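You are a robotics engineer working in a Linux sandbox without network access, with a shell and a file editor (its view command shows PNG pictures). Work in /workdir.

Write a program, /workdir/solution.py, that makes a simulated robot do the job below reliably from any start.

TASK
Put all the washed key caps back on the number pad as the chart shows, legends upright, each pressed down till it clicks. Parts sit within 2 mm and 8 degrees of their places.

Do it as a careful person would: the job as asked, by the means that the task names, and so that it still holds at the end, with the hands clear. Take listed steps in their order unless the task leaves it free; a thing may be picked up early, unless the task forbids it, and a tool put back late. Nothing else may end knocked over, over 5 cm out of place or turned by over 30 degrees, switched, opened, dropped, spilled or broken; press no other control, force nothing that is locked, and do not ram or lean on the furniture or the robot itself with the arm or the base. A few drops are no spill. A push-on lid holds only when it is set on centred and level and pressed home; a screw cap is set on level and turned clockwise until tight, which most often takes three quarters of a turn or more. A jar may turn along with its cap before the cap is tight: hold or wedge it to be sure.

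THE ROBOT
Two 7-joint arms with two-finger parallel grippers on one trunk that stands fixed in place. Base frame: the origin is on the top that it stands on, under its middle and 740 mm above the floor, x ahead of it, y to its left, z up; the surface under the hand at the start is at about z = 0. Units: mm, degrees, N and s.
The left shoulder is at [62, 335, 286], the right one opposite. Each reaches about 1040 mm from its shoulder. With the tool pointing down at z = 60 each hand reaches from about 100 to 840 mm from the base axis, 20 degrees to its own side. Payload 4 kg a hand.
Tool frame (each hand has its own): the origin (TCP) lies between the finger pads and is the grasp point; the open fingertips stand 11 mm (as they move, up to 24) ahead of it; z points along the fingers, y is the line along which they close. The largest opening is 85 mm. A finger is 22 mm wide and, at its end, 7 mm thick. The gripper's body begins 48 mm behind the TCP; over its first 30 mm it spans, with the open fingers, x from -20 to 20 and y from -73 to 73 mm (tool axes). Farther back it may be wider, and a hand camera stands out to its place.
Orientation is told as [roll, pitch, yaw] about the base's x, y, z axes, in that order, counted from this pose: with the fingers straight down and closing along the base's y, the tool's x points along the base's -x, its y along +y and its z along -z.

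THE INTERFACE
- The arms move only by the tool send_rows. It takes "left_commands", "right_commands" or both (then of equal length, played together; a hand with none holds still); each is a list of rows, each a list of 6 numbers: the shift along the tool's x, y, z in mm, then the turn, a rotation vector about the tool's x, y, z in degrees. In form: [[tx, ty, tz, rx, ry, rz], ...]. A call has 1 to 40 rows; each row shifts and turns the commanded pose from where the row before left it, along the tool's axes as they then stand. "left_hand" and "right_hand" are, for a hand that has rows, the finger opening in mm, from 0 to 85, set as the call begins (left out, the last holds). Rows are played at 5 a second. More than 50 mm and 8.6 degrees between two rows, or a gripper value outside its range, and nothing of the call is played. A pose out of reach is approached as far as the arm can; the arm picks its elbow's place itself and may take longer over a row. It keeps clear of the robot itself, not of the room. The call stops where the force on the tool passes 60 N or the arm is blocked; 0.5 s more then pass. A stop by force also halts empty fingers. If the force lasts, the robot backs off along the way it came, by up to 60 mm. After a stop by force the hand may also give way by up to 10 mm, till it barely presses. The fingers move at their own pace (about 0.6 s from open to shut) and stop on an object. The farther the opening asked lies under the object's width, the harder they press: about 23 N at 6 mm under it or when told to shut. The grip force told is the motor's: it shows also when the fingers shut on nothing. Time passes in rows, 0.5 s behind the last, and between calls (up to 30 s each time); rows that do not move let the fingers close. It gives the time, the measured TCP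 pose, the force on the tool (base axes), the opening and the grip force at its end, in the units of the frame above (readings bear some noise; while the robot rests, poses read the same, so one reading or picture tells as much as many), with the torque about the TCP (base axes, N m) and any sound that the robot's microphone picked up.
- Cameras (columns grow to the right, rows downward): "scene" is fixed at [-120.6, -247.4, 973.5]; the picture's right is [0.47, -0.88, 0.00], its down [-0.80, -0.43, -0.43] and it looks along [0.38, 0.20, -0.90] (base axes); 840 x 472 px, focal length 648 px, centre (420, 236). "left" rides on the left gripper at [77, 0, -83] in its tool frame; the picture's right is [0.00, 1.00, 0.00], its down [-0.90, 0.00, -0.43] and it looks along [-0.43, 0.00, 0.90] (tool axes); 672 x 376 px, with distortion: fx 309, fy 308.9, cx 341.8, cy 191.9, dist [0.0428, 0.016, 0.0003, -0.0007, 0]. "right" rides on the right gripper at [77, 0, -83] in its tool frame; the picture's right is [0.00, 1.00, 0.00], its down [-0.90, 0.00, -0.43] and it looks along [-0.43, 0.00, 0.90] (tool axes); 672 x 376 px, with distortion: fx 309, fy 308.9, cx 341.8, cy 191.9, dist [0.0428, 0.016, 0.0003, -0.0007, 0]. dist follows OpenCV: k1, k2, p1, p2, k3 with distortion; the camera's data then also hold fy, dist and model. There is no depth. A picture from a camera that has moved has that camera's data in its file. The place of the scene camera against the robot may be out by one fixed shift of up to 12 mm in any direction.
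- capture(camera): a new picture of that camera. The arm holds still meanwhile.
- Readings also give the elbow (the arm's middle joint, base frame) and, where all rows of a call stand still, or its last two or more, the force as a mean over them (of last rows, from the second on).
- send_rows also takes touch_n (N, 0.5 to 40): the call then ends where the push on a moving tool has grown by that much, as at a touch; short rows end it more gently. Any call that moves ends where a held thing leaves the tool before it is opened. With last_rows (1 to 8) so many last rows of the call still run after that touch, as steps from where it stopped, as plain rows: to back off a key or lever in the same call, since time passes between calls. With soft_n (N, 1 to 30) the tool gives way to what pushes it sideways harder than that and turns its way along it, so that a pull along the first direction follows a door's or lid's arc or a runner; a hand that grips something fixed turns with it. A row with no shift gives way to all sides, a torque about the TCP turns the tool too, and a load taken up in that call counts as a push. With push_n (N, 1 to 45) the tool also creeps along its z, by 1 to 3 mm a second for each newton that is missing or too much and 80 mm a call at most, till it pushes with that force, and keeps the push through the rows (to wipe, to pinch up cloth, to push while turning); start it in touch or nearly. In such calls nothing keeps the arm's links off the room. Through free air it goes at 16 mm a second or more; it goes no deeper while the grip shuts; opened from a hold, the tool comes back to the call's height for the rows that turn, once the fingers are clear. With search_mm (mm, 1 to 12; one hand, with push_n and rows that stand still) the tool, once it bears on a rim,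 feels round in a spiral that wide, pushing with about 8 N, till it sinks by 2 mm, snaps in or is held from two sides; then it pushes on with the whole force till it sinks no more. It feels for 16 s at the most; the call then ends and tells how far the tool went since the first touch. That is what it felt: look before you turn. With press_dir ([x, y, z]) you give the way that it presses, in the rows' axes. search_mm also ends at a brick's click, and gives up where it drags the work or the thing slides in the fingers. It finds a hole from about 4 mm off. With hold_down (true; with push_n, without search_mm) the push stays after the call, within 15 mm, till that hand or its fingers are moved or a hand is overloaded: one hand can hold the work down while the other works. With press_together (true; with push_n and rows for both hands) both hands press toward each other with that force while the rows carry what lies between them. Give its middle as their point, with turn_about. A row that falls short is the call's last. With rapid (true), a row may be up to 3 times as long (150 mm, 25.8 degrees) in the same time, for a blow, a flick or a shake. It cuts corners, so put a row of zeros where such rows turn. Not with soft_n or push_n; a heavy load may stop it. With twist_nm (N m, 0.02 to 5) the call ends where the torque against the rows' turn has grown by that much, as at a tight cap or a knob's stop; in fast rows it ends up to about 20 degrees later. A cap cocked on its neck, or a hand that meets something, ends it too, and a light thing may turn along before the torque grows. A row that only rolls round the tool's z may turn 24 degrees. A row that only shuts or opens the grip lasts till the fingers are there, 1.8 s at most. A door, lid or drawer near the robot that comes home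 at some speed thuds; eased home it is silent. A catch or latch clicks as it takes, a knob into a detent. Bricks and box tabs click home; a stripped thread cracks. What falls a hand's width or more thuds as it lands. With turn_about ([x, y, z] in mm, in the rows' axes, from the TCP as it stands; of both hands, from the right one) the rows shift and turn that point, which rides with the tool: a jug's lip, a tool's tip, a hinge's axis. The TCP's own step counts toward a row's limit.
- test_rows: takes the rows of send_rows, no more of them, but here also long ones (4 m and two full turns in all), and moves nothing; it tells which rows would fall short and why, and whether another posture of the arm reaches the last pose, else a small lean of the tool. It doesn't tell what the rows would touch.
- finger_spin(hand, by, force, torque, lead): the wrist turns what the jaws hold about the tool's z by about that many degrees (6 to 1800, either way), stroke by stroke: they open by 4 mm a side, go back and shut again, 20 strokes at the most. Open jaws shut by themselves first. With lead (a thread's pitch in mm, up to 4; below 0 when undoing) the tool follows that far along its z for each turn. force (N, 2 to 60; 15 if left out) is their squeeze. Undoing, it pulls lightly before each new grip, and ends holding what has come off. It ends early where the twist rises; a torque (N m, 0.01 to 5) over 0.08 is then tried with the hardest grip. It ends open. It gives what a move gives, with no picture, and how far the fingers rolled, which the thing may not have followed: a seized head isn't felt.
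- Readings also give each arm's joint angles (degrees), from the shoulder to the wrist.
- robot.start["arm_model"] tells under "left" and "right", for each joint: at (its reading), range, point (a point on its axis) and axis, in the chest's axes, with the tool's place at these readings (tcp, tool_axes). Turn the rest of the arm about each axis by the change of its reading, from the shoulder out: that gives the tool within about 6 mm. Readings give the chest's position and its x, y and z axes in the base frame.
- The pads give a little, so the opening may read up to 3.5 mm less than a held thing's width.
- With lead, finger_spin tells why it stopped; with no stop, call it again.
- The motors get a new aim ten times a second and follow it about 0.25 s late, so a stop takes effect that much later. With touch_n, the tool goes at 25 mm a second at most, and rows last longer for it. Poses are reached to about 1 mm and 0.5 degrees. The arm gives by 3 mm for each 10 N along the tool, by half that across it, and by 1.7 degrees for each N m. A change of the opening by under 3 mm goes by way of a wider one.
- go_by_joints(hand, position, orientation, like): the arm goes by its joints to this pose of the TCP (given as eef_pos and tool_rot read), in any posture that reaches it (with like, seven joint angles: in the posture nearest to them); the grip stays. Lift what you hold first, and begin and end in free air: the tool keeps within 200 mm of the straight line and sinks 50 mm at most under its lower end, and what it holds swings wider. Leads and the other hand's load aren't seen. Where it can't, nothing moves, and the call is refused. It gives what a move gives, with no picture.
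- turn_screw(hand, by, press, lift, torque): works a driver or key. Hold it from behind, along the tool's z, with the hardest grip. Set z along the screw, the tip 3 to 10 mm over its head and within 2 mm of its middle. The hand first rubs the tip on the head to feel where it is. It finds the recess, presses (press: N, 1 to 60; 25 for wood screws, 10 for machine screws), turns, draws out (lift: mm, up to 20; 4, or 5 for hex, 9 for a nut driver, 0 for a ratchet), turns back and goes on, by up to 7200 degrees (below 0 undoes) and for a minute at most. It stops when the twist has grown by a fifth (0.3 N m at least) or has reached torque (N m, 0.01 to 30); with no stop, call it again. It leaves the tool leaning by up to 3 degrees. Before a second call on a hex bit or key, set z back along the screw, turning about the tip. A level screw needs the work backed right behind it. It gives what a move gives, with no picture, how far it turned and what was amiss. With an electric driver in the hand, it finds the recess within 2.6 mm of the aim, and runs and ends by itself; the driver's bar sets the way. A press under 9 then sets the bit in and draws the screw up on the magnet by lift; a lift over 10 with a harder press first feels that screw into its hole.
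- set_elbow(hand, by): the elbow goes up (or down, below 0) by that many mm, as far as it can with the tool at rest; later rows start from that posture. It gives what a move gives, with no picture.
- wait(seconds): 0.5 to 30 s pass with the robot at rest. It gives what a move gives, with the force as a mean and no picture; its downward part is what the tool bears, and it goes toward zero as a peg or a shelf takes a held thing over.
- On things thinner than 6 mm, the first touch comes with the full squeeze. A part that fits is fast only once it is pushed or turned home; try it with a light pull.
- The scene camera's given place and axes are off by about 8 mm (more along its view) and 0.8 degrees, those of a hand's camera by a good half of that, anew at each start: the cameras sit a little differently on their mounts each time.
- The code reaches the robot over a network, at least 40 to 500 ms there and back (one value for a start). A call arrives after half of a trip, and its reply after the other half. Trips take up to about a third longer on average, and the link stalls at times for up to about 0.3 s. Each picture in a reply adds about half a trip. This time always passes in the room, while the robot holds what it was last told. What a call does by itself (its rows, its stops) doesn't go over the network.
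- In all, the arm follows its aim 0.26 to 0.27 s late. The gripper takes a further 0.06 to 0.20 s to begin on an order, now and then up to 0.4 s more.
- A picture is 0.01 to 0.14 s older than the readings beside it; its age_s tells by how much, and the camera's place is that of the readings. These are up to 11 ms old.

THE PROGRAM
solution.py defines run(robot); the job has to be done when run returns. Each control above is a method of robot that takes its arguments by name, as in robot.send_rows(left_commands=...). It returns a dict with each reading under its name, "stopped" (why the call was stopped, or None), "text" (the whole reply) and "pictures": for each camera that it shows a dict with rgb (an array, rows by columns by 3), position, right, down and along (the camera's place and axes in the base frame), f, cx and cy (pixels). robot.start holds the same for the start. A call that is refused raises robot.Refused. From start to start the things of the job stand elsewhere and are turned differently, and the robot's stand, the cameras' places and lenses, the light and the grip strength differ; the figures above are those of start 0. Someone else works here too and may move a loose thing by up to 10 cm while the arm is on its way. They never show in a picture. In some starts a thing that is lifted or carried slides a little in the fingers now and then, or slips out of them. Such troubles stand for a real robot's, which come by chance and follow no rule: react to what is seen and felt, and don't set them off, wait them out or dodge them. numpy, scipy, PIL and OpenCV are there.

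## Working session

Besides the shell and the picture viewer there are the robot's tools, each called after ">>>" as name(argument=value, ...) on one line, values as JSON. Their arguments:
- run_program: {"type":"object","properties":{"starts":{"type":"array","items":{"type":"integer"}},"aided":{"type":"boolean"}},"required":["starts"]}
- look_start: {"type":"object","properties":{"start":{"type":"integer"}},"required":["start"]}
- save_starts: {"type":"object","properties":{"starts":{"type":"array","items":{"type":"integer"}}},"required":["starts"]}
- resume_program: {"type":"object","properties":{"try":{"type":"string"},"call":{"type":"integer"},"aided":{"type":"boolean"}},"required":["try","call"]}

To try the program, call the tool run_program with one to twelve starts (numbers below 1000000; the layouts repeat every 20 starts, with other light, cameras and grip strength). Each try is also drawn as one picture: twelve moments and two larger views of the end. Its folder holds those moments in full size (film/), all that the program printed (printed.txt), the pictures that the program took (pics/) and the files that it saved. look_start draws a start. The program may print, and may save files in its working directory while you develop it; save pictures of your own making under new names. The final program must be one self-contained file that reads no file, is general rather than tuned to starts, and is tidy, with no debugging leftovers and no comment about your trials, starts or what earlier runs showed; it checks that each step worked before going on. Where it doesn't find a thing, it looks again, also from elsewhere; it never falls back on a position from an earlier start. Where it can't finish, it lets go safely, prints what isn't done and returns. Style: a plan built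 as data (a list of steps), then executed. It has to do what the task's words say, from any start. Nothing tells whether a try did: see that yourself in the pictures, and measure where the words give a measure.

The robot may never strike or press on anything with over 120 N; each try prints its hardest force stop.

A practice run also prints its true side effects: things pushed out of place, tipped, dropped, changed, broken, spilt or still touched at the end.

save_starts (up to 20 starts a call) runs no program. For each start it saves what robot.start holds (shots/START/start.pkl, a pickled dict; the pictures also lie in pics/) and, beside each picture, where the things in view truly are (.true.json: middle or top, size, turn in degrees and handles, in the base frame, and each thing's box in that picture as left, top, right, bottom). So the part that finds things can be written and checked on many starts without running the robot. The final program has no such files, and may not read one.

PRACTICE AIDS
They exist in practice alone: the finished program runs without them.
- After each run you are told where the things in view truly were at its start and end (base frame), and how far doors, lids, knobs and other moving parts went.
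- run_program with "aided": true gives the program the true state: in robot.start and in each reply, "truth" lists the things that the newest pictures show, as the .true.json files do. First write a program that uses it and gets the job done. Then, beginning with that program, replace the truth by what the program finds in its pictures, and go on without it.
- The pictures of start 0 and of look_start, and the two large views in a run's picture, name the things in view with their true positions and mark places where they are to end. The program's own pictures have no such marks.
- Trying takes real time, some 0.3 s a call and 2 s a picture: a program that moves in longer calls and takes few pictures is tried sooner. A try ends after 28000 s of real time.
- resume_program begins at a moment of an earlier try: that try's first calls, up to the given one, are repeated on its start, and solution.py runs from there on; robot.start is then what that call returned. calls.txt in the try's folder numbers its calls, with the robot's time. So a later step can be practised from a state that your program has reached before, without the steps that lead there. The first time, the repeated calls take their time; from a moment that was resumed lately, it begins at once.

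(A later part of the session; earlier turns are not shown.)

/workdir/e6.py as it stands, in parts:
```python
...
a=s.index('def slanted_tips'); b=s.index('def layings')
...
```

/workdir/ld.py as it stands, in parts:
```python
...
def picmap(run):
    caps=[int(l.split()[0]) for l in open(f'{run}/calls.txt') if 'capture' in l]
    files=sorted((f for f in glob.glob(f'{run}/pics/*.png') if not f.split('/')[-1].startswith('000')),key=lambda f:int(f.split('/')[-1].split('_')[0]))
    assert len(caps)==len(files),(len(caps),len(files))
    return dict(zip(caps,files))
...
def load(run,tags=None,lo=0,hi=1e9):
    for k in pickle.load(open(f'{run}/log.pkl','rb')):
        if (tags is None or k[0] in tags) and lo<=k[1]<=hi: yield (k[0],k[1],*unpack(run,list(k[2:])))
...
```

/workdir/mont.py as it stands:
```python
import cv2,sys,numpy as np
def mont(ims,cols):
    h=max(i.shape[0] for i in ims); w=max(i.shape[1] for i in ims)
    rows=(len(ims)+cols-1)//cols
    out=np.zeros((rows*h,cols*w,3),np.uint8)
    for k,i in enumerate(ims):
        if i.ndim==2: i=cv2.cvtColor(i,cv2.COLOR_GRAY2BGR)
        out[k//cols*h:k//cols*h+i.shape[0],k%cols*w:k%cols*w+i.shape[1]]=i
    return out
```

>>> run_program(starts=[200,202,203,204,206,207,208,209,212,214,215,219])

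```text
start 200: the program ran to its end; ended at 1569 s after 591 calls; force stops 0; side effects: none; picture: runs/025_start200/film.png
truly, at the start (base frame, mm): lock key cap middle [105.0, 36.0, 9.0], turned 56.0 degrees; slash key cap middle [110.0, -136.0, 9.0], turned -129.0 degrees; back key cap middle [221.0, -13.0, 14.0], turned -24.0 degrees; seven key cap middle [404.0, -17.0, 9.0], turned 42.0 degrees; eight key cap middle [145.0, 41.0, 9.0], turned 7.0 degrees; nine key cap middle [137.0, -31.0, 9.0], turned -173.0 degrees; minus key cap middle [450.0, 84.0, 9.0], turned 89.0 degrees; four key cap middle [164.0, 6.0, 9.0], turned 3.0 degrees; five key cap middle [179.0, -136.0, 9.0], turned -144.0 degrees; six key cap middle [487.0, 106.0, 9.0], turned 156.0 degrees; one key cap middle [405.0, -220.0, 9.0], turned -105.0 degrees; two key cap middle [186.0, -276.0, 9.0], turned 20.0 degrees; three key cap middle [195.0, -81.0, 9.0], turned -169.0 degrees; enter key cap middle [363.0, -404.0, 9.0], turned 96.0 degrees; zero key cap middle [409.0, -161.0, 9.0], turned 13.0 degrees; point key cap middle [164.0, 145.0, 9.0], turned -134.0 degrees
truly, at the end (base frame, mm): lock key cap middle [338.0, -83.0, 17.0], turned -90.0 degrees; slash key cap middle [338.0, -102.0, 17.0], turned -91.0 degrees; star key cap middle [338.0, -121.0, 17.0], turned -90.0 degrees; back key cap middle [338.0, -140.0, 17.0], turned -90.0 degrees; seven key cap middle [319.0, -83.0, 17.0], turned -91.0 degrees; eight key cap middle [319.0, -102.0, 17.0], turned -90.0 degrees; nine key cap middle [319.0, -121.0, 17.0], turned -91.0 degrees; minus key cap middle [319.0, -140.0, 17.0], turned -92.0 degrees; four key cap middle [300.0, -83.0, 17.0], turned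 -90.0 degrees; five key cap middle [300.0, -102.0, 17.0], turned -91.0 degrees; six key cap middle [300.0, -121.0, 17.0], turned -90.0 degrees; plus key cap middle [300.0, -140.0, 17.0], turned -90.0 degrees; one key cap middle [281.0, -83.0, 17.0], turned -90.0 degrees; two key cap middle [281.0, -102.0, 17.0], turned -91.0 degrees; three key cap middle [281.0, -121.0, 17.0], turned -90.0 degrees; enter key cap middle [272.0, -140.0, 17.0], turned -90.0 degrees
Del is on.
6 is on.
- is on.
8 is on.
Num Lock is on.
4 is on.
Back is on.
7 is on.
9 is on.
3 is on.
5 is on.
0 is on.
1 is on.
2 is on.
+ is on.
Enter is on.
* is on.
These seats don't look right: /
/ is on.
All caps are on the pad.

start 202: the program ran to its end; ended at 1461 s after 600 calls; force stops 0; side effects: none; picture: runs/025_start202/film.png
truly, at the start (base frame, mm): lock key cap middle [179.0, 74.0, 9.0], turned 151.0 degrees; slash key cap middle [411.0, -181.0, 9.0], turned -66.0 degrees; star key cap middle [404.0, 11.0, 9.0], turned 75.0 degrees; back key cap middle [404.0, 149.0, 9.0], turned -130.0 degrees; seven key cap middle [385.0, -128.0, 8.0], turned 105.0 degrees; eight key cap middle [408.0, 234.0, 9.0], turned -13.0 degrees; nine key cap middle [172.0, -15.0, 9.0], turned -92.0 degrees; minus key cap middle [185.0, 149.0, 9.0], turned 118.0 degrees; four key cap middle [162.0, 129.0, 9.0], turned -25.0 degrees; five key cap middle [311.0, -296.0, 9.0], turned -120.0 degrees; six key cap middle [149.0, 34.0, 9.0], turned -98.0 degrees; plus key cap middle [132.0, -286.0, 9.0], turned 130.0 degrees; one key cap middle [135.0, -84.0, 9.0], turned 27.0 degrees; two key cap middle [117.0, 195.0, 9.0], turned -126.0 degrees; three key cap middle [247.0, -282.0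, 9.0], turned 162.0 degrees; enter key cap middle [191.0, -65.0, 9.0], turned -48.0 degrees
truly, at the end (base frame, mm): lock key cap middle [338.0, 20.0, 17.0], turned -93.0 degrees; slash key cap middle [337.0, 1.0, 17.0], turned -93.0 degrees; star key cap middle [336.0, -18.0, 17.0], turned -93.0 degrees; back key cap middle [335.0, -37.0, 17.0], turned -94.0 degrees; seven key cap middle [319.0, 21.0, 17.0], turned -93.0 degrees; eight key cap middle [318.0, 2.0, 17.0], turned -93.0 degrees; nine key cap middle [317.0, -17.0, 17.0], turned -93.0 degrees; minus key cap middle [316.0, -36.0, 17.0], turned -93.0 degrees; four key cap middle [300.0, 22.0, 17.0], turned -93.0 degrees; five key cap middle [299.0, 3.0, 17.0], turned -93.0 degrees; six key cap middle [298.0, -16.0, 17.0], turned -93.0 degrees; plus key cap middle [297.0, -35.0, 17.0], turned -93.0 degrees; one key cap middle [281.0, 23.0, 17.0], turned -93.0 degrees; two key cap middle [280.0, 4.0, 17.0], turned -93.0 degrees; three key cap middle [279.0, -15.0, 17.0], turned -93.0 degrees; enter key cap middle [269.0, -33.0, 17.0], turned -93.0 degrees
Trouble in the step insert: the left arm stopped on its way (stopped (left hand): the held thing left the tool; the commanded pose is now the measured one).
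8 is on.
2 is on.
Back is on.
- is on.
4 is on.
0 is on.
Num Lock is on.
6 is on.
Del is on.
* is on.
9 is on.
Enter is on.
1 is on.
7 is on.
/ is on.
3 is on.
+ is on.
5 is on.
All caps are on the pad.

start 203: the program ran to its end; ended at 1868 s after 717 calls; force stops 0; side effects: none; picture: runs/025_start203/film.png
truly, at the start (base frame, mm): lock key cap middle [107.0, -41.0, 9.0], turned -153.0 degrees; slash key cap middle [143.0, -241.0, 9.0], turned 126.0 degrees; star key cap middle [431.0, -347.0, 9.0], turned -50.0 degrees; back key cap middle [179.0, -34.0, 9.0], turned -133.0 degrees; seven key cap middle [115.0, -191.0, 9.0], turned 116.0 degrees; eight key cap middle [397.0, 63.0, 9.0], turned 118.0 degrees; nine key cap middle [390.0, -275.0, 9.0], turned 114.0 degrees; minus key cap middle [139.0, -117.0, 9.0], turned 136.0 degrees; four key cap middle [345.0, 221.0, 9.0], turned -171.0 degrees; five key cap middle [225.0, -350.0, 9.0], turned -54.0 degrees; six key cap middle [299.0, 195.0, 9.0], turned 113.0 degrees; plus key cap middle [399.0, -219.0, 9.0], turned 97.0 degrees; one key cap middle [285.0, -349.0, 9.0], turned -130.0 degrees; two key cap middle [147.0, 21.0, 9.0], turned -4.0 degrees; three key cap middle [407.0, -164.0, 9.0], turned -126.0 degrees; enter key cap middle [396.0, -65.0, 9.0], turned 173.0 degrees
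truly, at the end (base frame, mm): lock key cap middle [340.0, -34.0, 17.0], turned -91.0 degrees; slash key cap middle [340.0, -53.0, 17.0], turned -91.0 degrees; star key cap middle [340.0, -72.0, 17.0], turned -91.0 degrees; back key cap middle [339.0, -91.0, 17.0], turned -91.0 degrees; seven key cap middle [321.0, -34.0, 17.0], turned -91.0 degrees; eight key cap middle [321.0, -53.0, 17.0], turned -90.0 degrees; nine key cap middle [320.0, -72.0, 17.0], turned -90.0 degrees; minus key cap middle [320.0, -91.0, 17.0], turned -91.0 degrees; four key cap middle [302.0, -33.0, 17.0], turned -91.0 degrees; five key cap middle [302.0, -52.0, 17.0], turned -91.0 degrees; six key cap middle [301.0, -71.0, 17.0], turned -90.0 degrees; plus key cap middle [301.0, -91.0, 17.0], turned -90.0 degrees; one key cap middle [283.0, -33.0, 17.0], turned -91.0 degrees; two key cap middle [283.0, -52.0, 17.0], turned -91.0 degrees; three key cap middle [282.0, -71.0, 17.0], turned -91.0 degrees; enter key cap middle [273.0, -90.0, 17.0], turned -91.0 degrees
4 is on.
0 is on.
6 is on.
8 is on.
2 is on.
Back is on.
Num Lock is on.
Enter is on.
Trouble in the step insert: the right arm stopped on its way (stopped (right hand): the held thing left the tool; the commanded pose is now the measured one).
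Del is on.
- is on.
3 is on.
7 is on.
+ is on.
/ is on.
9 is on.
* is on.
Trouble in the step insert: the left arm stopped on its way (stopped (left hand): the held thing left the tool; the commanded pose is now the measured one).
Trouble in the step pick: the fingers didn't close on the cap.
5 is on.
1 is on.
All caps are on the pad.

start 204: the program ran to its end; ended at 1426 s after 568 calls; force stops 0; side effects: none; picture: runs/025_start204/film.png
truly, at the start (base frame, mm): lock key cap middle [418.0, 80.0, 9.0], turned -168.0 degrees; slash key cap middle [451.0, -391.0, 9.0], turned -100.0 degrees; star key cap middle [396.0, -185.0, 9.0], turned -30.0 degrees; back key cap middle [155.0, 56.0, 9.0], turned 59.0 degrees; seven key cap middle [148.0, -120.0, 9.0], turned 69.0 degrees; eight key cap middle [414.0, 42.0, 9.0], turned 74.0 degrees; nine key cap middle [255.0, -377.0, 9.0], turned 148.0 degrees; minus key cap middle [72.0, -72.0, 9.0], turned -101.0 degrees; four key cap middle [168.0, -170.0, 9.0], turned 89.0 degrees; five key cap middle [219.0, -61.0, 9.0], turned -158.0 degrees; six key cap middle [294.0, -29.0, 14.0], turned -167.0 degrees; plus key cap middle [131.0, -294.0, 9.0], turned -178.0 degrees; one key cap middle [240.0, -169.0, 9.0], turned -179.0 degrees; two key cap middle [190.0, -134.0, 9.0], turned 78.0 degrees; three key cap middle [385.0, -382.0, 9.0], turned 18.0 degrees; enter key cap middle [109.0, -182.0, 9.0], turned -144.0 degrees
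truly, at the end (base frame, mm): lock key cap middle [337.0, -80.0, 17.0], turned -90.0 degrees; slash key cap middle [337.0, -100.0, 17.0], turned -90.0 degrees; star key cap middle [337.0, -119.0, 17.0], turned -89.0 degrees; back key cap middle [337.0, -138.0, 17.0], turned -89.0 degrees; seven key cap middle [318.0, -81.0, 17.0], turned -89.0 degrees; eight key cap middle [318.0, -100.0, 17.0], turned -90.0 degrees; nine key cap middle [318.0, -119.0, 17.0], turned -90.0 degrees; minus key cap middle [318.0, -138.0, 17.0], turned -90.0 degrees; four key cap middle [299.0, -81.0, 17.0], turned -89.0 degrees; five key cap middle [299.0, -100.0, 17.0], turned -89.0 degrees; six key cap middle [299.0, -119.0, 17.0], turned -90.0 degrees; plus key cap middle [299.0, -138.0, 17.0], turned -89.0 degrees; one key cap middle [280.0, -81.0, 17.0], turned -88.0 degrees; two key cap middle [280.0, -100.0, 17.0], turned -89.0 degrees; three key cap middle [280.0, -119.0, 17.0], turned -89.0 degrees; enter key cap middle [271.0, -138.0, 17.0], turned -89.0 degrees
Del is on.
0 is on.
Num Lock is on.
Back is on.
8 is on.
6 is on.
5 is on.
- is on.
7 is on.
2 is on.
Enter is on.
4 is on.
1 is on.
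* is on.
+ is on.
3 is on.
9 is on.
/ is on.
All caps are on the pad.

start 206: the program ran to its end; ended at 1428 s after 562 calls; force stops 0; side effects: none; picture: runs/025_start206/film.png
truly, at the start (base frame, mm): lock key cap middle [110.0, 36.0, 9.0], turned -32.0 degrees; slash key cap middle [444.0, -304.0, 9.0], turned -101.0 degrees; star key cap middle [316.0, -301.0, 9.0], turned 21.0 degrees; back key cap middle [321.0, 280.0, 9.0], turned -110.0 degrees; seven key cap middle [97.0, -132.0, 9.0], turned -173.0 degrees; nine key cap middle [91.0, -49.0, 9.0], turned 59.0 degrees; minus key cap middle [431.0, 39.0, 9.0], turned 63.0 degrees; four key cap middle [405.0, 147.0, 9.0], turned 12.0 degrees; five key cap middle [416.0, -212.0, 9.0], turned -16.0 degrees; six key cap middle [436.0, 256.0, 9.0], turned -29.0 degrees; plus key cap middle [327.0, -346.0, 9.0], turned 5.0 degrees; one key cap middle [148.0, 28.0, 9.0], turned 102.0 degrees; two key cap middle [188.0, 117.0, 9.0], turned 103.0 degrees; three key cap middle [384.0, -327.0, 9.0], turned -45.0 degrees; enter key cap middle [251.0, -91.0, 14.0], turned 81.0 degrees; zero key cap middle [158.0, -73.0, 9.0], turned -36.0 degrees
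truly, at the end (base frame, mm): lock key cap middle [339.0, 19.0, 17.0], turned -91.0 degrees; slash key cap middle [339.0, 0.0, 17.0], turned -90.0 degrees; star key cap middle [338.0, -19.0, 17.0], turned -90.0 degrees; back key cap middle [338.0, -38.0, 17.0], turned -90.0 degrees; seven key cap middle [320.0, 19.0, 17.0], turned -90.0 degrees; eight key cap middle [320.0, 0.0, 17.0], turned -90.0 degrees; nine key cap middle [319.0, -19.0, 17.0], turned -91.0 degrees; minus key cap middle [319.0, -38.0, 17.0], turned -90.0 degrees; four key cap middle [301.0, 19.0, 17.0], turned -91.0 degrees; five key cap middle [301.0, 0.0, 17.0], turned -92.0 degrees; six key cap middle [300.0, -19.0, 17.0], turned -88.0 degrees; plus key cap middle [300.0, -38.0, 17.0], turned -90.0 degrees; one key cap middle [282.0, 19.0, 17.0], turned -91.0 degrees; two key cap middle [281.0, 0.0, 17.0], turned -91.0 degrees; three key cap middle [281.0, -19.0, 17.0], turned -91.0 degrees; enter key cap middle [272.0, -38.0, 17.0], turned -91.0 degrees
Back is on.
8 is on.
4 is on.
2 is on.
Del is on.
- is on.
Num Lock is on.
1 is on.
9 is on.
0 is on.
Enter is on.
7 is on.
5 is on.
* is on.
/ is on.
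3 is on.
+ is on.
6 is on.
All caps are on the pad.

start 207: the program ran to its end; ended at 1613 s after 606 calls; force stops 0; side effects: none; picture: runs/025_start207/film.png
truly, at the start (base frame, mm): lock key cap middle [167.0, 103.0, 9.0], turned -32.0 degrees; slash key cap middle [128.0, -212.0, 9.0], turned 60.0 degrees; star key cap middle [95.0, -108.0, 9.0], turned -100.0 degrees; back key cap middle [397.0, 119.0, 9.0], turned 153.0 degrees; seven key cap middle [138.0, 31.0, 9.0], turned 99.0 degrees; eight key cap middle [157.0, 148.0, 9.0], turned 106.0 degrees; nine key cap middle [403.0, -69.0, 9.0], turned -179.0 degrees; minus key cap middle [175.0, 59.0, 9.0], turned -87.0 degrees; five key cap middle [237.0, -84.0, 9.0], turned 119.0 degrees; six key cap middle [163.0, -26.0, 9.0], turned -70.0 degrees; plus key cap middle [406.0, -184.0, 9.0], turned 12.0 degrees; one key cap middle [355.0, -330.0, 9.0], turned 126.0 degrees; two key cap middle [406.0, 1.0, 9.0], turned 113.0 degrees; three key cap middle [186.0, -253.0, 9.0], turned 161.0 degrees; enter key cap middle [385.0, -236.0, 9.0], turned -125.0 degrees; zero key cap middle [357.0, 239.0, 9.0], turned 80.0 degrees
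truly, at the end (base frame, mm): lock key cap middle [340.0, 18.0, 17.0], turned -91.0 degrees; slash key cap middle [339.0, -1.0, 17.0], turned -91.0 degrees; star key cap middle [339.0, -20.0, 17.0], turned -91.0 degrees; back key cap middle [338.0, -39.0, 17.0], turned -91.0 degrees; seven key cap middle [320.0, 19.0, 17.0], turned -91.0 degrees; eight key cap middle [320.0, 0.0, 17.0], turned -91.0 degrees; nine key cap middle [320.0, -20.0, 17.0], turned -91.0 degrees; minus key cap middle [319.0, -39.0, 17.0], turned -90.0 degrees; four key cap middle [301.0, 19.0, 17.0], turned -91.0 degrees; five key cap middle [301.0, 0.0, 17.0], turned -91.0 degrees; six key cap middle [301.0, -19.0, 17.0], turned -91.0 degrees; plus key cap middle [300.0, -38.0, 17.0], turned -91.0 degrees; one key cap middle [282.0, 19.0, 17.0], turned -91.0 degrees; two key cap middle [282.0, 0.0, 17.0], turned -90.0 degrees; three key cap middle [282.0, -19.0, 17.0], turned -91.0 degrees; enter key cap middle [272.0, -38.0, 17.0], turned -91.0 degrees
0 is on.
Del is on.
8 is on.
Num Lock is on.
- is on.
7 is on.
2 is on.
6 is on.
4 is on.
9 is on.
5 is on.
* is on.
+ is on.
/ is on.
Trouble in the step insert: the cap isn't where it was.
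Enter is on.
3 is on.
1 is on.
Back is on.
All caps are on the pad.

start 208: the program ran to its end; ended at 6052 s after 2012 calls; force stops 0; side effects: none; picture: runs/025_start208/film.png
truly, at the start (base frame, mm): lock key cap middle [350.0, 36.0, 9.0], turned 122.0 degrees; star key cap middle [363.0, -356.0, 9.0], turned -158.0 degrees; back key cap middle [71.0, 72.0, 9.0], turned -17.0 degrees; seven key cap middle [182.0, -421.0, 9.0], turned 166.0 degrees; eight key cap middle [301.0, 109.0, 9.0], turned 67.0 degrees; nine key cap middle [90.0, -161.0, 9.0], turned -161.0 degrees; minus key cap middle [358.0, -177.0, 9.0], turned -17.0 degrees; four key cap middle [141.0, 75.0, 9.0], turned -8.0 degrees; five key cap middle [119.0, -106.0, 9.0], turned -169.0 degrees; six key cap middle [350.0, -100.0, 9.0], turned 93.0 degrees; plus key cap middle [134.0, -184.0, 9.0], turned -55.0 degrees; one key cap middle [374.0, -280.0, 9.0], turned -123.0 degrees; two key cap middle [63.0, -49.0, 9.0], turned 147.0 degrees; three key cap middle [295.0, -427.0, 9.0], turned -2.0 degrees; zero key cap middle [191.0, 108.0, 9.0], turned -62.0 degrees; point key cap middle [366.0, -221.0, 9.0], turned 48.0 degrees
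truly, at the end (base frame, mm): lock key cap middle [290.0, -133.0, 17.0], turned -92.0 degrees; slash key cap middle [289.0, -152.0, 17.0], turned -92.0 degrees; star key cap middle [289.0, -171.0, 17.0], turned -92.0 degrees; back key cap middle [288.0, -190.0, 17.0], turned -92.0 degrees; seven key cap middle [271.0, -132.0, 17.0], turned -92.0 degrees; eight key cap middle [270.0, -151.0, 17.0], turned -92.0 degrees; nine key cap middle [270.0, -170.0, 17.0], turned -92.0 degrees; minus key cap middle [269.0, -189.0, 17.0], turned -93.0 degrees; four key cap middle [252.0, -131.0, 17.0], turned -92.0 degrees; five key cap middle [251.0, -150.0, 17.0], turned -92.0 degrees; six key cap middle [251.0, -169.0, 17.0], turned -92.0 degrees; plus key cap middle [250.0, -188.0, 17.0], turned -92.0 degrees; one key cap middle [233.0, -131.0, 17.0], turned -92.0 degrees; two key cap middle [232.0, -150.0, 17.0], turned -92.0 degrees; three key cap middle [232.0, -169.0, 17.0], turned -92.0 degrees; enter key cap middle [221.0, -187.0, 17.0], turned -93.0 degrees
8 is on.
4 is on.
Trouble in the step insert: the left arm stopped on its way (stopped (left hand): the held thing left the tool; the commanded pose is now the measured one).
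Num Lock is on.
6 is on.
5 is on.
9 is on.
- is on.
+ is on.
Del is on.
1 is on.
* is on.
Enter is on.
3 is on.
7 is on.
/ is on.
0 is on.
2 is on.
Trying another view: the left arm finds no free way.
Trouble in the step insert: the right arm stopped on its way (stopped (right hand): the held thing left the tool; the commanded pose is now the measured one).
Trouble in the step examine: no camera gets a view.
Trouble in the step examine: no camera gets a view.
Trouble in the step examine: no camera gets a view.
Trouble in the step examine: no camera gets a view.
Trouble in the step examine: no camera gets a view.
Trouble in the step examine: no camera gets a view.
Back is on.
All caps are on the pad.

start 209: the program ran to its end; ended at 2172 s after 818 calls; force stops 0; side effects: none; picture: runs/025_start209/film.png
truly, at the start (base frame, mm): lock key cap middle [183.0, 135.0, 9.0], turned 115.0 degrees; slash key cap middle [404.0, -128.0, 9.0], turned -123.0 degrees; star key cap middle [354.0, -270.0, 9.0], turned -78.0 degrees; back key cap middle [230.0, 263.0, 9.0], turned 180.0 degrees; seven key cap middle [275.0, -319.0, 9.0], turned 66.0 degrees; eight key cap middle [142.0, -10.0, 9.0], turned 58.0 degrees; nine key cap middle [431.0, -57.0, 9.0], turned 103.0 degrees; minus key cap middle [272.0, 270.0, 9.0], turned -29.0 degrees; four key cap middle [372.0, 84.0, 14.0], turned 42.0 degrees; five key cap middle [286.0, -68.0, 9.0], turned -10.0 degrees; six key cap middle [434.0, 2.0, 9.0], turned -33.0 degrees; plus key cap middle [477.0, -307.0, 9.0], turned 109.0 degrees; one key cap middle [98.0, -143.0, 9.0], turned 143.0 degrees; two key cap middle [205.0, 10.0, 9.0], turned 63.0 degrees; three key cap middle [183.0,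 77.0, 9.0], turned -39.0 degrees; enter key cap middle [157.0, -263.0, 9.0], turned 70.0 degrees
truly, at the end (base frame, mm): lock key cap middle [341.0, 19.0, 17.0], turned -92.0 degrees; slash key cap middle [340.0, 0.0, 17.0], turned -90.0 degrees; star key cap middle [340.0, -19.0, 17.0], turned -90.0 degrees; back key cap middle [340.0, -38.0, 17.0], turned -90.0 degrees; seven key cap middle [322.0, 19.0, 17.0], turned -91.0 degrees; eight key cap middle [321.0, 0.0, 17.0], turned -90.0 degrees; nine key cap middle [321.0, -19.0, 17.0], turned -91.0 degrees; minus key cap middle [321.0, -38.0, 17.0], turned -91.0 degrees; four key cap middle [303.0, 20.0, 17.0], turned -91.0 degrees; five key cap middle [302.0, 1.0, 17.0], turned -90.0 degrees; six key cap middle [302.0, -19.0, 17.0], turned -91.0 degrees; plus key cap middle [302.0, -38.0, 17.0], turned -91.0 degrees; one key cap middle [284.0, 20.0, 17.0], turned -91.0 degrees; two key cap middle [283.0, 1.0, 17.0], turned -90.0 degrees; three key cap middle [283.0, -18.0, 17.0], turned -90.0 degrees; enter key cap middle [273.0, -37.0, 17.0], turned -90.0 degrees
Back is on.
0 is on.
Num Lock is on.
Trouble in the step pick: the cap slipped out of the fingers.
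Trying another view: the right arm stopped on its way (stopped (right hand): the held thing left the tool; the commanded pose is now the measured one).
3 is on.
Trouble in the step insert: the right arm stopped on its way (stopped (right hand): the held thing left the tool; the commanded pose is now the measured one).
2 is on.
Del is on.
8 is on.
9 is on.
5 is on.
/ is on.
1 is on.
Enter is on.
* is on.
+ is on.
7 is on.
4 is on.
6 is on.
- is on.
All caps are on the pad.

start 212: the program ran to its end; ended at 1903 s after 695 calls; force stops 0; side effects: none; picture: runs/025_start212/film.png
truly, at the start (base frame, mm): lock key cap middle [360.0, 162.0, 9.0], turned -127.0 degrees; slash key cap middle [198.0, -73.0, 9.0], turned -58.0 degrees; star key cap middle [404.0, -65.0, 9.0], turned 73.0 degrees; back key cap middle [254.0, 158.0, 9.0], turned -164.0 degrees; seven key cap middle [133.0, -88.0, 9.0], turned 169.0 degrees; eight key cap middle [386.0, 74.0, 9.0], turned -126.0 degrees; nine key cap middle [168.0, -32.0, 9.0], turned 95.0 degrees; minus key cap middle [152.0, -226.0, 9.0], turned 163.0 degrees; four key cap middle [410.0, -241.0, 9.0], turned 16.0 degrees; five key cap middle [170.0, -287.0, 9.0], turned -126.0 degrees; six key cap middle [105.0, 175.0, 9.0], turned -38.0 degrees; plus key cap middle [212.0, -128.0, 9.0], turned 153.0 degrees; one key cap middle [347.0, -371.0, 9.0], turned 97.0 degrees; two key cap middle [404.0, -128.0, 9.0], turned 158.0 degrees; three key cap middle [254.0, -437.0, 9.0], turned -133.0 degrees; enter key cap middle [422.0, -381.0, 9.0], turned 107.0 degrees
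truly, at the end (base frame, mm): lock key cap middle [338.0, -81.0, 17.0], turned -90.0 degrees; slash key cap middle [338.0, -100.0, 17.0], turned -90.0 degrees; star key cap middle [338.0, -119.0, 17.0], turned -91.0 degrees; back key cap middle [338.0, -138.0, 17.0], turned -90.0 degrees; seven key cap middle [319.0, -81.0, 17.0], turned -91.0 degrees; eight key cap middle [319.0, -100.0, 17.0], turned -90.0 degrees; nine key cap middle [319.0, -119.0, 17.0], turned -90.0 degrees; minus key cap middle [319.0, -138.0, 17.0], turned -90.0 degrees; four key cap middle [300.0, -81.0, 17.0], turned -90.0 degrees; five key cap middle [300.0, -100.0, 17.0], turned -91.0 degrees; six key cap middle [300.0, -119.0, 17.0], turned -90.0 degrees; plus key cap middle [300.0, -138.0, 17.0], turned -91.0 degrees; one key cap middle [281.0, -81.0, 17.0], turned -91.0 degrees; two key cap middle [281.0, -100.0, 17.0], turned -91.0 degrees; three key cap middle [281.0, -119.0, 17.0], turned -90.0 degrees; enter key cap middle [271.0, -138.0, 17.0], turned -90.0 degrees
6 is on.
Num Lock is on.
Back is on.
0 is on.
Trouble in the step insert: the left arm stopped on its way (stopped (left hand): the held thing left the tool; the commanded pose is now the measured one).
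8 is on.
9 is on.
* is on.
/ is on.
7 is on.
2 is on.
+ is on.
- is on.
4 is on.
5 is on.
Trouble in the step insert: the right arm stopped on its way (stopped (right hand): the held thing left the tool; the commanded pose is now the measured one).
1 is on.
3 is on.
Del is on.
Enter is on.
All caps are on the pad.

start 214: the program ran to its end; ended at 2102 s after 815 calls; force stops 0; side effects: none; picture: runs/025_start214/film.png
truly, at the start (base frame, mm): lock key cap middle [210.0, -14.0, 9.0], turned 84.0 degrees; slash key cap middle [225.0, -332.0, 9.0], turned 163.0 degrees; star key cap middle [197.0, 87.0, 9.0], turned 177.0 degrees; back key cap middle [403.0, 161.0, 9.0], turned 98.0 degrees; seven key cap middle [165.0, 33.0, 9.0], turned 89.0 degrees; eight key cap middle [122.0, 234.0, 9.0], turned 142.0 degrees; nine key cap middle [171.0, 140.0, 9.0], turned -161.0 degrees; minus key cap middle [394.0, 28.0, 9.0], turned 99.0 degrees; four key cap middle [94.0, 97.0, 9.0], turned 173.0 degrees; five key cap middle [322.0, -324.0, 9.0], turned 78.0 degrees; six key cap middle [333.0, 71.0, 14.0], turned 59.0 degrees; plus key cap middle [131.0, -115.0, 9.0], turned -88.0 degrees; one key cap middle [404.0, -206.0, 9.0], turned 90.0 degrees; two key cap middle [338.0, 270.0, 9.0], turned -4.0 degrees; three key cap middle [117.0, -163.0, 9.0], turned -161.0 degrees; enter key cap middle [164.0, -75.0, 9.0], turned -74.0 degrees
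truly, at the end (base frame, mm): lock key cap middle [337.0, 19.0, 17.0], turned -90.0 degrees; slash key cap middle [338.0, 0.0, 17.0], turned -90.0 degrees; star key cap middle [338.0, -19.0, 17.0], turned -89.0 degrees; back key cap middle [338.0, -38.0, 17.0], turned -89.0 degrees; seven key cap middle [318.0, 19.0, 17.0], turned -90.0 degrees; eight key cap middle [319.0, 0.0, 17.0], turned -89.0 degrees; nine key cap middle [319.0, -19.0, 17.0], turned -89.0 degrees; minus key cap middle [319.0, -38.0, 17.0], turned -89.0 degrees; four key cap middle [299.0, 19.0, 17.0], turned -89.0 degrees; five key cap middle [300.0, 0.0, 17.0], turned -90.0 degrees; six key cap middle [300.0, -20.0, 17.0], turned -88.0 degrees; plus key cap middle [300.0, -39.0, 17.0], turned -90.0 degrees; one key cap middle [280.0, 18.0, 17.0], turned -90.0 degrees; two key cap middle [281.0, -1.0, 17.0], turned -90.0 degrees; three key cap middle [281.0, -20.0, 17.0], turned -89.0 degrees; enter key cap middle [272.0, -39.0, 17.0], turned -89.0 degrees
2 is on.
8 is on.
Trouble in the step insert: the left arm stopped on its way (stopped (left hand): the held thing left the tool; the commanded pose is now the measured one).
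Trouble in the step pick: the right arm stopped on its way (stopped in row 2 (right hand): the held thing left the tool; the commanded pose is now the measured one).
4 is on.
* is on.
6 is on.
7 is on.
0 is on.
- is on.
Num Lock is on.
Trouble in the step insert: the right arm stopped on its way (stopped (right hand): the held thing left the tool; the commanded pose is now the measured one).
Del is on.
+ is on.
Trouble in the step insert: the left arm stopped on its way (stopped (left hand): the held thing left the tool; the commanded pose is now the measured one).
Trouble in the step insert: the right arm stopped on its way (stopped (right hand): the held thing left the tool; the commanded pose is now the measured one).
Trouble in the step insert: the cap sits badly in the fingers.
5 is on.
/ is on.
Enter is on.
1 is on.
3 is on.
Back is on.
9 is on.
All caps are on the pad.

start 215: the program ran to its end; ended at 1376 s after 534 calls; force stops 0; side effects: none; picture: runs/025_start215/film.png
truly, at the start (base frame, mm): lock key cap middle [219.0, -59.0, 9.0], turned 63.0 degrees; slash key cap middle [393.0, -171.0, 9.0], turned 98.0 degrees; star key cap middle [170.0, -233.0, 9.0], turned 141.0 degrees; back key cap middle [145.0, 6.0, 9.0], turned -46.0 degrees; seven key cap middle [318.0, -67.0, 9.0], turned 50.0 degrees; eight key cap middle [175.0, 171.0, 9.0], turned 42.0 degrees; nine key cap middle [394.0, -209.0, 9.0], turned -170.0 degrees; minus key cap middle [223.0, 259.0, 9.0], turned 159.0 degrees; four key cap middle [80.0, 47.0, 9.0], turned 43.0 degrees; five key cap middle [439.0, -285.0, 9.0], turned 77.0 degrees; six key cap middle [389.0, 37.0, 9.0], turned -18.0 degrees; plus key cap middle [181.0, -169.0, 9.0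], turned -32.0 degrees; one key cap middle [323.0, -293.0, 9.0], turned 165.0 degrees; two key cap middle [104.0, 122.0, 9.0], turned 52.0 degrees; three key cap middle [124.0, -157.0, 9.0], turned 150.0 degrees; enter key cap middle [123.0, -218.0, 9.0], turned 140.0 degrees
truly, at the end (base frame, mm): lock key cap middle [338.0, 19.0, 17.0], turned -89.0 degrees; slash key cap middle [339.0, 0.0, 17.0], turned -89.0 degrees; star key cap middle [339.0, -19.0, 17.0], turned -88.0 degrees; back key cap middle [339.0, -38.0, 17.0], turned -90.0 degrees; seven key cap middle [319.0, 19.0, 17.0], turned -89.0 degrees; eight key cap middle [319.0, 0.0, 17.0], turned -89.0 degrees; nine key cap middle [320.0, -19.0, 17.0], turned -89.0 degrees; minus key cap middle [320.0, -38.0, 17.0], turned -89.0 degrees; four key cap middle [300.0, 19.0, 17.0], turned -90.0 degrees; five key cap middle [300.0, 0.0, 17.0], turned -89.0 degrees; six key cap middle [301.0, -19.0, 17.0], turned -89.0 degrees; plus key cap middle [301.0, -38.0, 17.0], turned -89.0 degrees; one key cap middle [281.0, 19.0, 17.0], turned -89.0 degrees; two key cap middle [281.0, 0.0, 17.0], turned -90.0 degrees; three key cap middle [282.0, -19.0, 17.0], turned -90.0 degrees; enter key cap middle [272.0, -38.0, 17.0], turned -90.0 degrees
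- is on.
0 is on.
8 is on.
2 is on.
4 is on.
6 is on.
Back is on.
Num Lock is on.
7 is on.
Del is on.
3 is on.
+ is on.
/ is on.
9 is on.
Enter is on.
* is on.
5 is on.
1 is on.
All caps are on the pad.

start 219: the program ran to its end; ended at 2190 s after 784 calls; force stops 0; side effects: none; picture: runs/025_start219/film.png
truly, at the start (base frame, mm): lock key cap middle [410.0, -296.0, 9.0], turned 94.0 degrees; slash key cap middle [185.0, 4.0, 9.0], turned -23.0 degrees; star key cap middle [401.0, -142.0, 9.0], turned 167.0 degrees; back key cap middle [416.0, 94.0, 9.0], turned 58.0 degrees; seven key cap middle [273.0, -450.0, 9.0], turned -175.0 degrees; eight key cap middle [211.0, -137.0, 9.0], turned 172.0 degrees; nine key cap middle [417.0, -198.0, 9.0], turned -12.0 degrees; minus key cap middle [159.0, 103.0, 9.0], turned 149.0 degrees; four key cap middle [310.0, 116.0, 9.0], turned -97.0 degrees; five key cap middle [390.0, -280.0, 9.0], turned 107.0 degrees; six key cap middle [392.0, -35.0, 9.0], turned 109.0 degrees; plus key cap middle [301.0, -222.0, 9.0], turned 17.0 degrees; one key cap middle [316.0, -454.0, 9.0], turned -138.0 degrees; two key cap middle [356.0, 112.0, 9.0], turned 140.0 degrees; enter key cap middle [145.0, -275.0, 9.0], turned -172.0 degrees; zero key cap middle [115.0, -200.0, 9.0], turned -13.0 degrees
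truly, at the end (base frame, mm): lock key cap middle [340.0, -133.0, 17.0], turned -90.0 degrees; slash key cap middle [340.0, -152.0, 17.0], turned -91.0 degrees; star key cap middle [340.0, -171.0, 17.0], turned -90.0 degrees; back key cap middle [340.0, -190.0, 17.0], turned -90.0 degrees; seven key cap middle [321.0, -133.0, 17.0], turned -93.0 degrees; eight key cap middle [321.0, -152.0, 17.0], turned -90.0 degrees; nine key cap middle [321.0, -171.0, 17.0], turned -90.0 degrees; minus key cap middle [320.0, -190.0, 17.0], turned -90.0 degrees; four key cap middle [302.0, -133.0, 17.0], turned -91.0 degrees; five key cap middle [302.0, -152.0, 17.0], turned -90.0 degrees; six key cap middle [302.0, -171.0, 17.0], turned -90.0 degrees; plus key cap middle [301.0, -190.0, 17.0], turned -91.0 degrees; one key cap middle [283.0, -133.0, 17.0], turned -91.0 degrees; two key cap middle [283.0, -152.0, 17.0], turned -91.0 degrees; three key cap middle [283.0, -171.0, 17.0], turned -89.0 degrees; enter key cap middle [273.0, -190.0, 17.0], turned -91.0 degrees
4 is on.
2 is on.
- is on.
Back is on.
/ is on.
6 is on.
8 is on.
* is on.
9 is on.
0 is on.
Del is on.
Enter is on.
5 is on.
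Num Lock is on.
3 is on.
7 is on.
1 is on.
+ is on.
All caps are on the pad.
```

View /workdir/runs/025_start208/film.png

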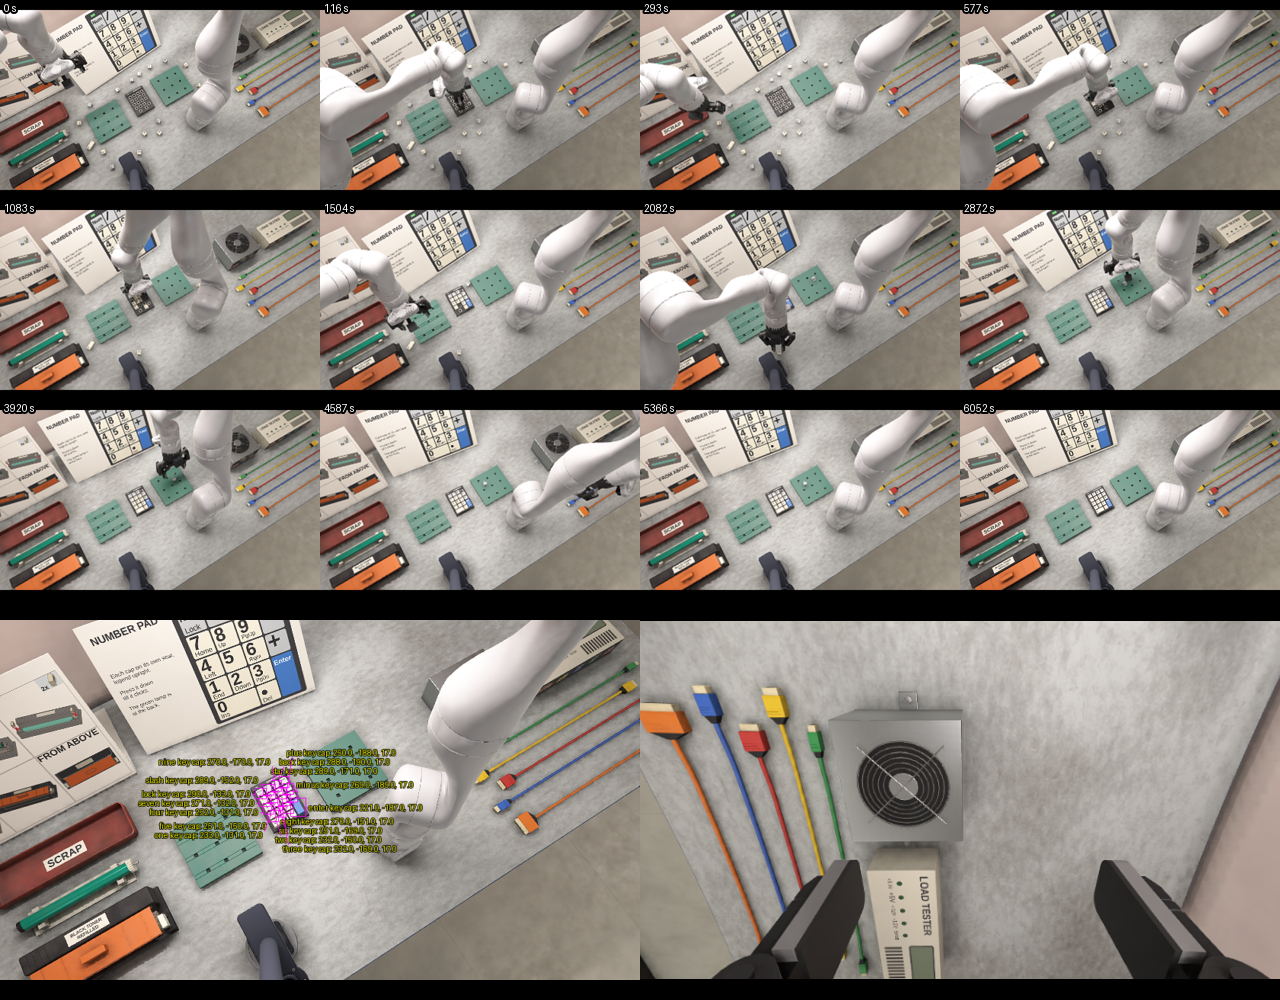

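```bash
cd /workdir; ls runs/025_start208 runs/025_start208/film; head -3 runs/025_start208/calls.txt; cat runs/025_start208/printed.txt | tail -14 | cut -c1-150; python3 - <<'E'
import json,glob,numpy as np
from ld import picmap
m=picmap('runs/025_start208')
out=[]
for n,f in m.items():
    if n<560: continue
    j=json.load(open(f[:-3]+'json')); p=np.array(j['position']); a=np.array(j['along'])
    t=p-a*(p[2]-9)/a[2]
    out.append(f"{n}{f.split('_')[-1][0]}({t[0]:.0f},{t[1]:.0f}|{p[2]:.0f})")
print(' '.join(out))
E
```

```text
runs/025_start208:
calls.txt
film
film.png
pics
printed.txt
solution.py

runs/025_start208/film:
00_0s.png
01_116s.png
02_293s.png
03_577s.png
04_1083s.png
05_1504s.png
06_2082s.png
07_2872s.png
08_3920s.png
09_4587s.png
10_5366s.png
11_6052s.png
1 2.8 s send_rows
2 3.9 s send_rows
3 5.0 s set_elbow
7 is on.
/ is on.
0 is on.
2 is on.
Trying another view: the left arm finds no free way.
Trouble in the step insert: the right arm stopped on its way (stopped (right hand): the held thing left the tool; the commanded pose is now the measur
Trouble in the step examine: no camera gets a view.
Trouble in the step examine: no camera gets a view.
Trouble in the step examine: no camera gets a view.
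Trouble in the step examine: no camera gets a view.
Trouble in the step examine: no camera gets a view.
Trouble in the step examine: no camera gets a view.
Back is on.
All caps are on the pad.
561l(334,-207|135) 564l(304,-228|106) 567l(303,-233|140) 578r(224,-338|177) 581r(218,-354|109) 584r(167,-359|126) 594r(263,-303|140) 596r(256,-294|108) 598r(295,-275|173) 601r(228,-309|140) 611r(258,-346|140) 613r(254,-335|108) 616r(258,-339|176) 619r(222,-342|140) 629r(264,-275|140) 631r(257,-265|108) 633r(302,-274|174) 636r(227,-271|139) 646r(259,-346|140) 648r(255,-335|108) 650r(296,-355|174) 653r(223,-342|140) 663r(262,-275|142) 665r(255,-263|110) 667r(303,-275|173) 670r(227,-267|139) 680r(259,-346|140) 682r(255,-335|108) 685r(258,-340|176) 688r(222,-341|140) 698r(265,-275|141) 700r(257,-265|108) 702r(304,-275|173) 705r(228,-267|140) 715r(190,117|236) 718r(184,118|122) 723r(193,104|170) 728r(214,-148|158) 738r(66,-53|122) 741r(69,-49|200) 747l(38,-34|113) 757l(184,-11|155) 759l(224,-30|125) 762l(216,-16|181) 767l(233,-146|158) 778r(82,-601|203) 780r(87,-566|200) 782r(84,-557|200) 784r(83,-564|200) 788r(352,137|237) 790r(355,148|236) 792r(348,145|200) 794r(359,142|199) 796r(318,185|203) 798r(283,166|201) 800r(277,166|200) 802r(284,173|200) 806r(-4,-600|203) 809r(7,-513|183) 811r(15,-566|200) 813r(8,-558|200) 817r(301,159|202) 819r(265,170|200) 821r(259,172|200) 823r(268,179|201) 825r(426,140|236) 827r(417,141|237) 829r(417,146|201) 831r(423,149|201) 834r(110,-641|203) 836r(111,-600|200) 838r(120,-604|200) 840r(164,-596|183) 842r(116,-562|182) 845r(19,-559|184) 847r(72,-581|196) 849r(81,-571|232) 853r(517,108|203) 855r(487,87|200) 857r(481,88|200) 860r(480,79|237) 864r(442,-383|161) 867r(431,-349|203) 870r(441,-387|122) 873r(293,-562|183) 875r(248,-571|237) 877r(249,-566|150) 880r(261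,-614|183) 883r(430,-0|203) 886r(403,38|122) 889r(201,121|203) 891r(222,149|200) 893r(265,182|182) 895r(232,156|200) 897r(141,134|203) 903l(109,162|185) 905l(109,161|184) 908r(313,-583|161) 911r(275,-555|202) 915l(26,90|240) 917l(26,90|240) 920l(327,-99|157) 922l(316,-140|127) 924l(313,-153|146) 926l(305,-147|146) 928l(295,-133|157) 930l(317,-170|126) 932l(333,-162|156) 934l(296,-186|126) 936l(299,-199|126) 939l(313,-197|126) 941l(257,-159|159) 943l(249,-154|160) 945l(156,-103|273) 947l(280,-108|273) 949l(464,91|272) 951l(280,224|273) 953l(220,159|273) 955l(178,91|257) 957l(224,25|273) 959l(118,-104|256) 961l(464,-105|273) 963l(397,-104|273) 965l(339,218|273) 968r(339,-557|274) 970r(220,-557|275) 972r(340,-427|274) 974r(340,-297|274) 976r(463,-430|275) 978r(341,-565|275) 980r(278,-564|275) 982r(259,-348|132) 984r(254,-346|100) 987r(298,-355|174) 990r(224,-339|140) 1001r(262,-301|140) 1003r(256,-293|108) 1005r(301,-301|173) 1008r(224,-296|140) 1019r(224,-24|163) 1021r(224,-15|163) 1024r(240,-21|154) 1034r(261,31|166) 1036r(264,22|166) 1039r(258,19|183) 1047r(256,-163|180) 1049r(243,-166|154) 1051r(263,20|165) 1053r(261,30|164) 1055r(252,23|142) 1058r(64,-560|202) 1060r(84,-602|200) 1062r(78,-592|200) 1064r(76,-603|201) 1068r(491,17|203) 1070r(471,60|200) 1072r(455,-364|236) 1074r(449,-374|236) 1077r(448,-2|203) 1080r(412,27|121) 1084l(67,391|179) 1086l(26,288|177) 1089r(-10,-600|203) 1091r(6,-569|200) 1093r(3,-558|201) 1095r(-12,-579|196) 1097r(48,-546|203) 1099r(81,-560|200) 1101r(81,-565|200) 1103r(89,-566|200) 1106r(322,183|203) 1109r(235,163|182) 1111r(278,166|150) 1114r(285,173|201) 1116r(355,152|236) 1118r(354,140|236) 1120r(351,145|200) 1122r(361,142|200) 1125r(240,-571|237) 1127r(285,-563|182) 1130r(241,-570|150) 1132r(239,-573|150) 1135r(16,-569|183) 1137r(97,-527|183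) 1139r(69,-580|197) 1141r(74,-567|234) 1144r(421,138|236) 1146r(414,142|201) 1148r(380,115|183) 1150r(419,149|237) 1152r(200,121|204) 1154r(223,148|200) 1156r(265,182|183) 1158r(231,155|200) 1161r(112,-640|203) 1163r(113,-600|200) 1165r(122,-605|201) 1167r(115,-606|201) 1170r(452,116|202) 1173r(507,43|182) 1177r(448,-392|132) 1180r(420,-370|202) 1183r(309,-139|166) 1185r(302,-133|166) 1187r(302,-151|167) 1189r(309,-158|166) 1191r(308,-177|166) 1193r(310,-168|166) 1195r(309,-187|165) 1197r(307,-196|166) 1199r(296,-190|143) 1201r(243,-163|154) 1203r(249,-170|154) 1205r(340,-232|275) 1207r(462,-428|275) 1209r(463,-494|275) 1211r(399,-563|275) 1213r(157,-559|275) 1215r(76,-512|235) 1217r(221,-558|274) 1219r(220,-492|275) 1221r(338,-493|275) 1225l(457,-39|273) 1227l(217,-104|273) 1229l(157,-40|273) 1231l(124,-84|256) 1233l(162,94|273) 1235l(281,158|273) 1237l(340,289|273) 1239l(279,223|272) 1241l(404,90|273) 1243l(463,156|272) 1245l(280,-101|272) 1247l(315,-106|146) 1249l(302,-30|134) 1251l(320,-64|124) 1254l(239,-68|122) 1257l(316,-40|136) 1269r(222,-293|178) 1271r(220,-311|108) 1273r(214,-291|129) 1275r(209,-298|108) 1278r(168,-329|126) 1288r(257,-345|141) 1290r(253,-334|109) 1292r(261,-331|159) 1295r(223,-362|139) 1305r(261,-301|141) 1307r(267,-307|109) 1309r(258,-287|108) 1311r(294,-273|175) 1314r(227,-316|139) 1324r(255,-345|141) 1326r(252,-333|108) 1329r(256,-339|178) 1331r(266,-352|109) 1334r(219,-341|139) 1344r(261,-301|141) 1346r(254,-291|109) 1348r(301,-300|175) 1350r(272,-303|108) 1353r(222,-295|139) 1363r(256,-345|141) 1365r(252,-333|109) 1367r(257,-338|177) 1369r(266,-351|108) 1372r(218,-340|139) 1382r(262,-302|140) 1384r(255,-291|109) 1386r(300,-300|174) 1388r(272,-305|108) 1391r(223,-295|139) 1401r(257,-346|140) 1403r(252,-333|109) 1406r(257,-339|178) 1408r(267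,-351|108) 1411r(218,-341|139) 1421r(125,-392|125) 1423r(173,-347|124) 1425r(181,-405|100) 1428r(665,25|189) 1431r(588,94|253) 1434r(142,189|203) 1437r(155,146|151) 1439r(159,147|200) 1441r(163,103|183) 1444r(168,137|203) 1447r(79,151|182) 1453l(127,145|184) 1456l(129,146|184) 1459l(133,174|184) 1461l(135,173|235) 1463l(134,174|185) 1465l(133,172|184) 1467l(45,367|178) 1469l(2,310|178) 1472r(201,-242|172) 1474r(137,-280|124) 1477r(154,167|202) 1482l(114,176|184) 1484l(112,175|184) 1487l(115,175|184) 1491r(35,-602|203) 1493r(74,-591|200) 1495r(72,-600|200) 1497r(80,-601|200) 1499r(75,-594|203) 1501r(109,-601|200) 1503r(165,-595|182) 1505r(120,-603|200) 1508l(71,387|179) 1510l(28,283|178) 1512l(475,47|216) 1514l(478,47|216) 1517r(478,-156|236) 1519r(482,-155|151) 1522r(444,-176|202) 1524r(476,-159|200) 1527r(561,69|258) 1530r(578,18|200) 1533r(159,-680|236) 1535r(165,-680|200) 1537r(159,-689|237) 1539r(167,-687|201) 1542r(683,34|189) 1544r(680,13|190) 1547r(91,-627|183) 1549r(46,-613|200) 1551r(50,-612|200) 1553r(54,-558|183) 1556r(-43,-601|202) 1558r(-0,-592|200) 1560r(-7,-594|200) 1562r(2,-601|200) 1566r(562,76|236) 1568r(562,75|201) 1570r(348,148|237) 1572r(356,151|200) 1574r(316,177|183) 1576r(348,143|151) 1579r(41,-558|203) 1581r(78,-562|199) 1583r(77,-570|200) 1585r(84,-570|200) 1587r(0,-615|183) 1589r(-44,-587|236) 1591r(-85,-602|183) 1593r(-38,-579|200) 1596l(284,421|216) 1598l(285,423|217) 1600l(283,423|216) 1602l(284,422|184) 1604l(282,169|217) 1606l(282,171|217) 1608l(282,171|216) 1610l(258,259|178) 1613r(-12,-600|203) 1615r(5,-569|200) 1617r(-0,-558|200) 1619r(-13,-579|196) 1622r(175,162|237) 1624r(184,167|236) 1626r(473,-260|237) 1628r(468,-266|200) 1630r(436,-251|203) 1633r(476,-261|151) 1635r(426,141|237) 1637r(417,141|237) 1639r(417,147|200) 1641r(423,149|200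) 1644r(98,-588|203) 1646r(62,-567|200) 1648r(71,-567|200) 1650r(60,-560|200) 1653r(306,198|203) 1655r(261,200|200) 1657r(269,208|201) 1659r(217,199|184) 1662r(-20,-627|184) 1664r(30,-604|237) 1666r(20,-607|237) 1668r(23,-614|200) 1670r(237,-574|237) 1672r(283,-564|183) 1675r(240,-568|151) 1678r(238,-616|183) 1681l(268,368|236) 1683l(269,368|185) 1685l(271,368|184) 1687l(317,290|178) 1689l(307,214|216) 1691l(305,214|216) 1693l(307,215|217) 1695l(305,307|178) 1697l(371,517|178) 1700l(371,408|234) 1703l(417,437|217) 1705l(497,393|179) 1707l(309,396|217) 1709l(307,397|217) 1711l(309,395|184) 1713l(308,397|216) 1716l(527,85|216) 1719l(617,110|178) 1721l(356,437|217) 1723l(357,436|216) 1725l(356,438|185) 1727l(292,500|178) 1729l(510,100|184) 1731l(512,99|184) 1734r(459,-351|236) 1736r(454,-359|200) 1738r(454,-355|150) 1740r(464,-353|199) 1742r(200,123|202) 1744r(223,150|200) 1746r(266,184|182) 1748r(231,156|201) 1752l(343,459|217) 1754l(344,457|217) 1756l(345,460|216) 1758l(343,460|184) 1760l(562,417|213) 1762l(458,354|234) 1765l(568,450|178) 1767l(504,385|184) 1769l(305,370|216) 1771l(307,370|216) 1773l(307,371|216) 1775l(308,283|179) 1778r(455,-374|236) 1781r(452,-378|121) 1784r(451,-384|236) 1788l(495,393|216) 1790l(497,393|184) 1794r(465,-284|236) 1796r(460,-290|200) 1798r(426,-285|203) 1800r(468,-286|151) 1802r(221,242|236) 1804r(214,237|200) 1808l(314,358|234) 1810l(266,383|184) 1812l(265,385|184) 1814l(266,476|178) 1816l(485,361|216) 1819l(486,362|216) 1822l(486,88|216) 1824l(485,86|217) 1826l(39,338|178) 1828l(86,261|178) 1831l(342,-112|156) 1833l(299,-126|127) 1835l(272,-134|157) 1837l(305,-162|126) 1839l(304,-153|156) 1841l(311,-171|146) 1843l(303,-167|146) 1845l(284,-156|156) 1847l(299,-199|126) 1850l(315,-187|126) 1852l(310,-171|100) 1854l(256,-157|160) 1856l(247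,-157|159) 1858l(183,-126|256) 1860l(123,-61|256) 1862l(222,-107|273) 1864l(464,-39|273) 1866l(338,91|273) 1868l(457,26|272) 1870l(457,-105|273) 1872l(340,283|273) 1874l(401,243|256) 1876l(340,354|272) 1879r(281,-557|275) 1881r(403,-494|275) 1883r(463,-561|275) 1885r(342,-563|275) 1887r(217,-563|275) 1889r(155,-560|275) 1891r(63,-560|235) 1893r(339,-369|275) 1895r(123,68|257) 1897r(156,24|275) 1899r(265,-295|132) 1901r(263,-285|170) 1904r(272,-305|108) 1906r(260,-286|130) 1909r(222,-295|139) 1919r(258,-347|141) 1921r(253,-334|109) 1923r(296,-357|174) 1925r(268,-354|108) 1928r(220,-344|139) 1938r(270,-271|141) 1940r(263,-261|109) 1942r(286,-271|108) 1944r(313,-270|174) 1947r(250,-261|151) 1957r(224,-26|163) 1959r(226,-17|164) 1961r(233,-28|129) 1964r(256,-38|143) 1974r(261,29|164) 1976r(261,20|164) 1979r(304,-4|124) 1989r(224,-17|165) 1991r(223,-26|165) 1994r(226,-25|183) 1999r(289,-184|158) 2009r(256,-163|180) 2011r(245,-168|153)
```

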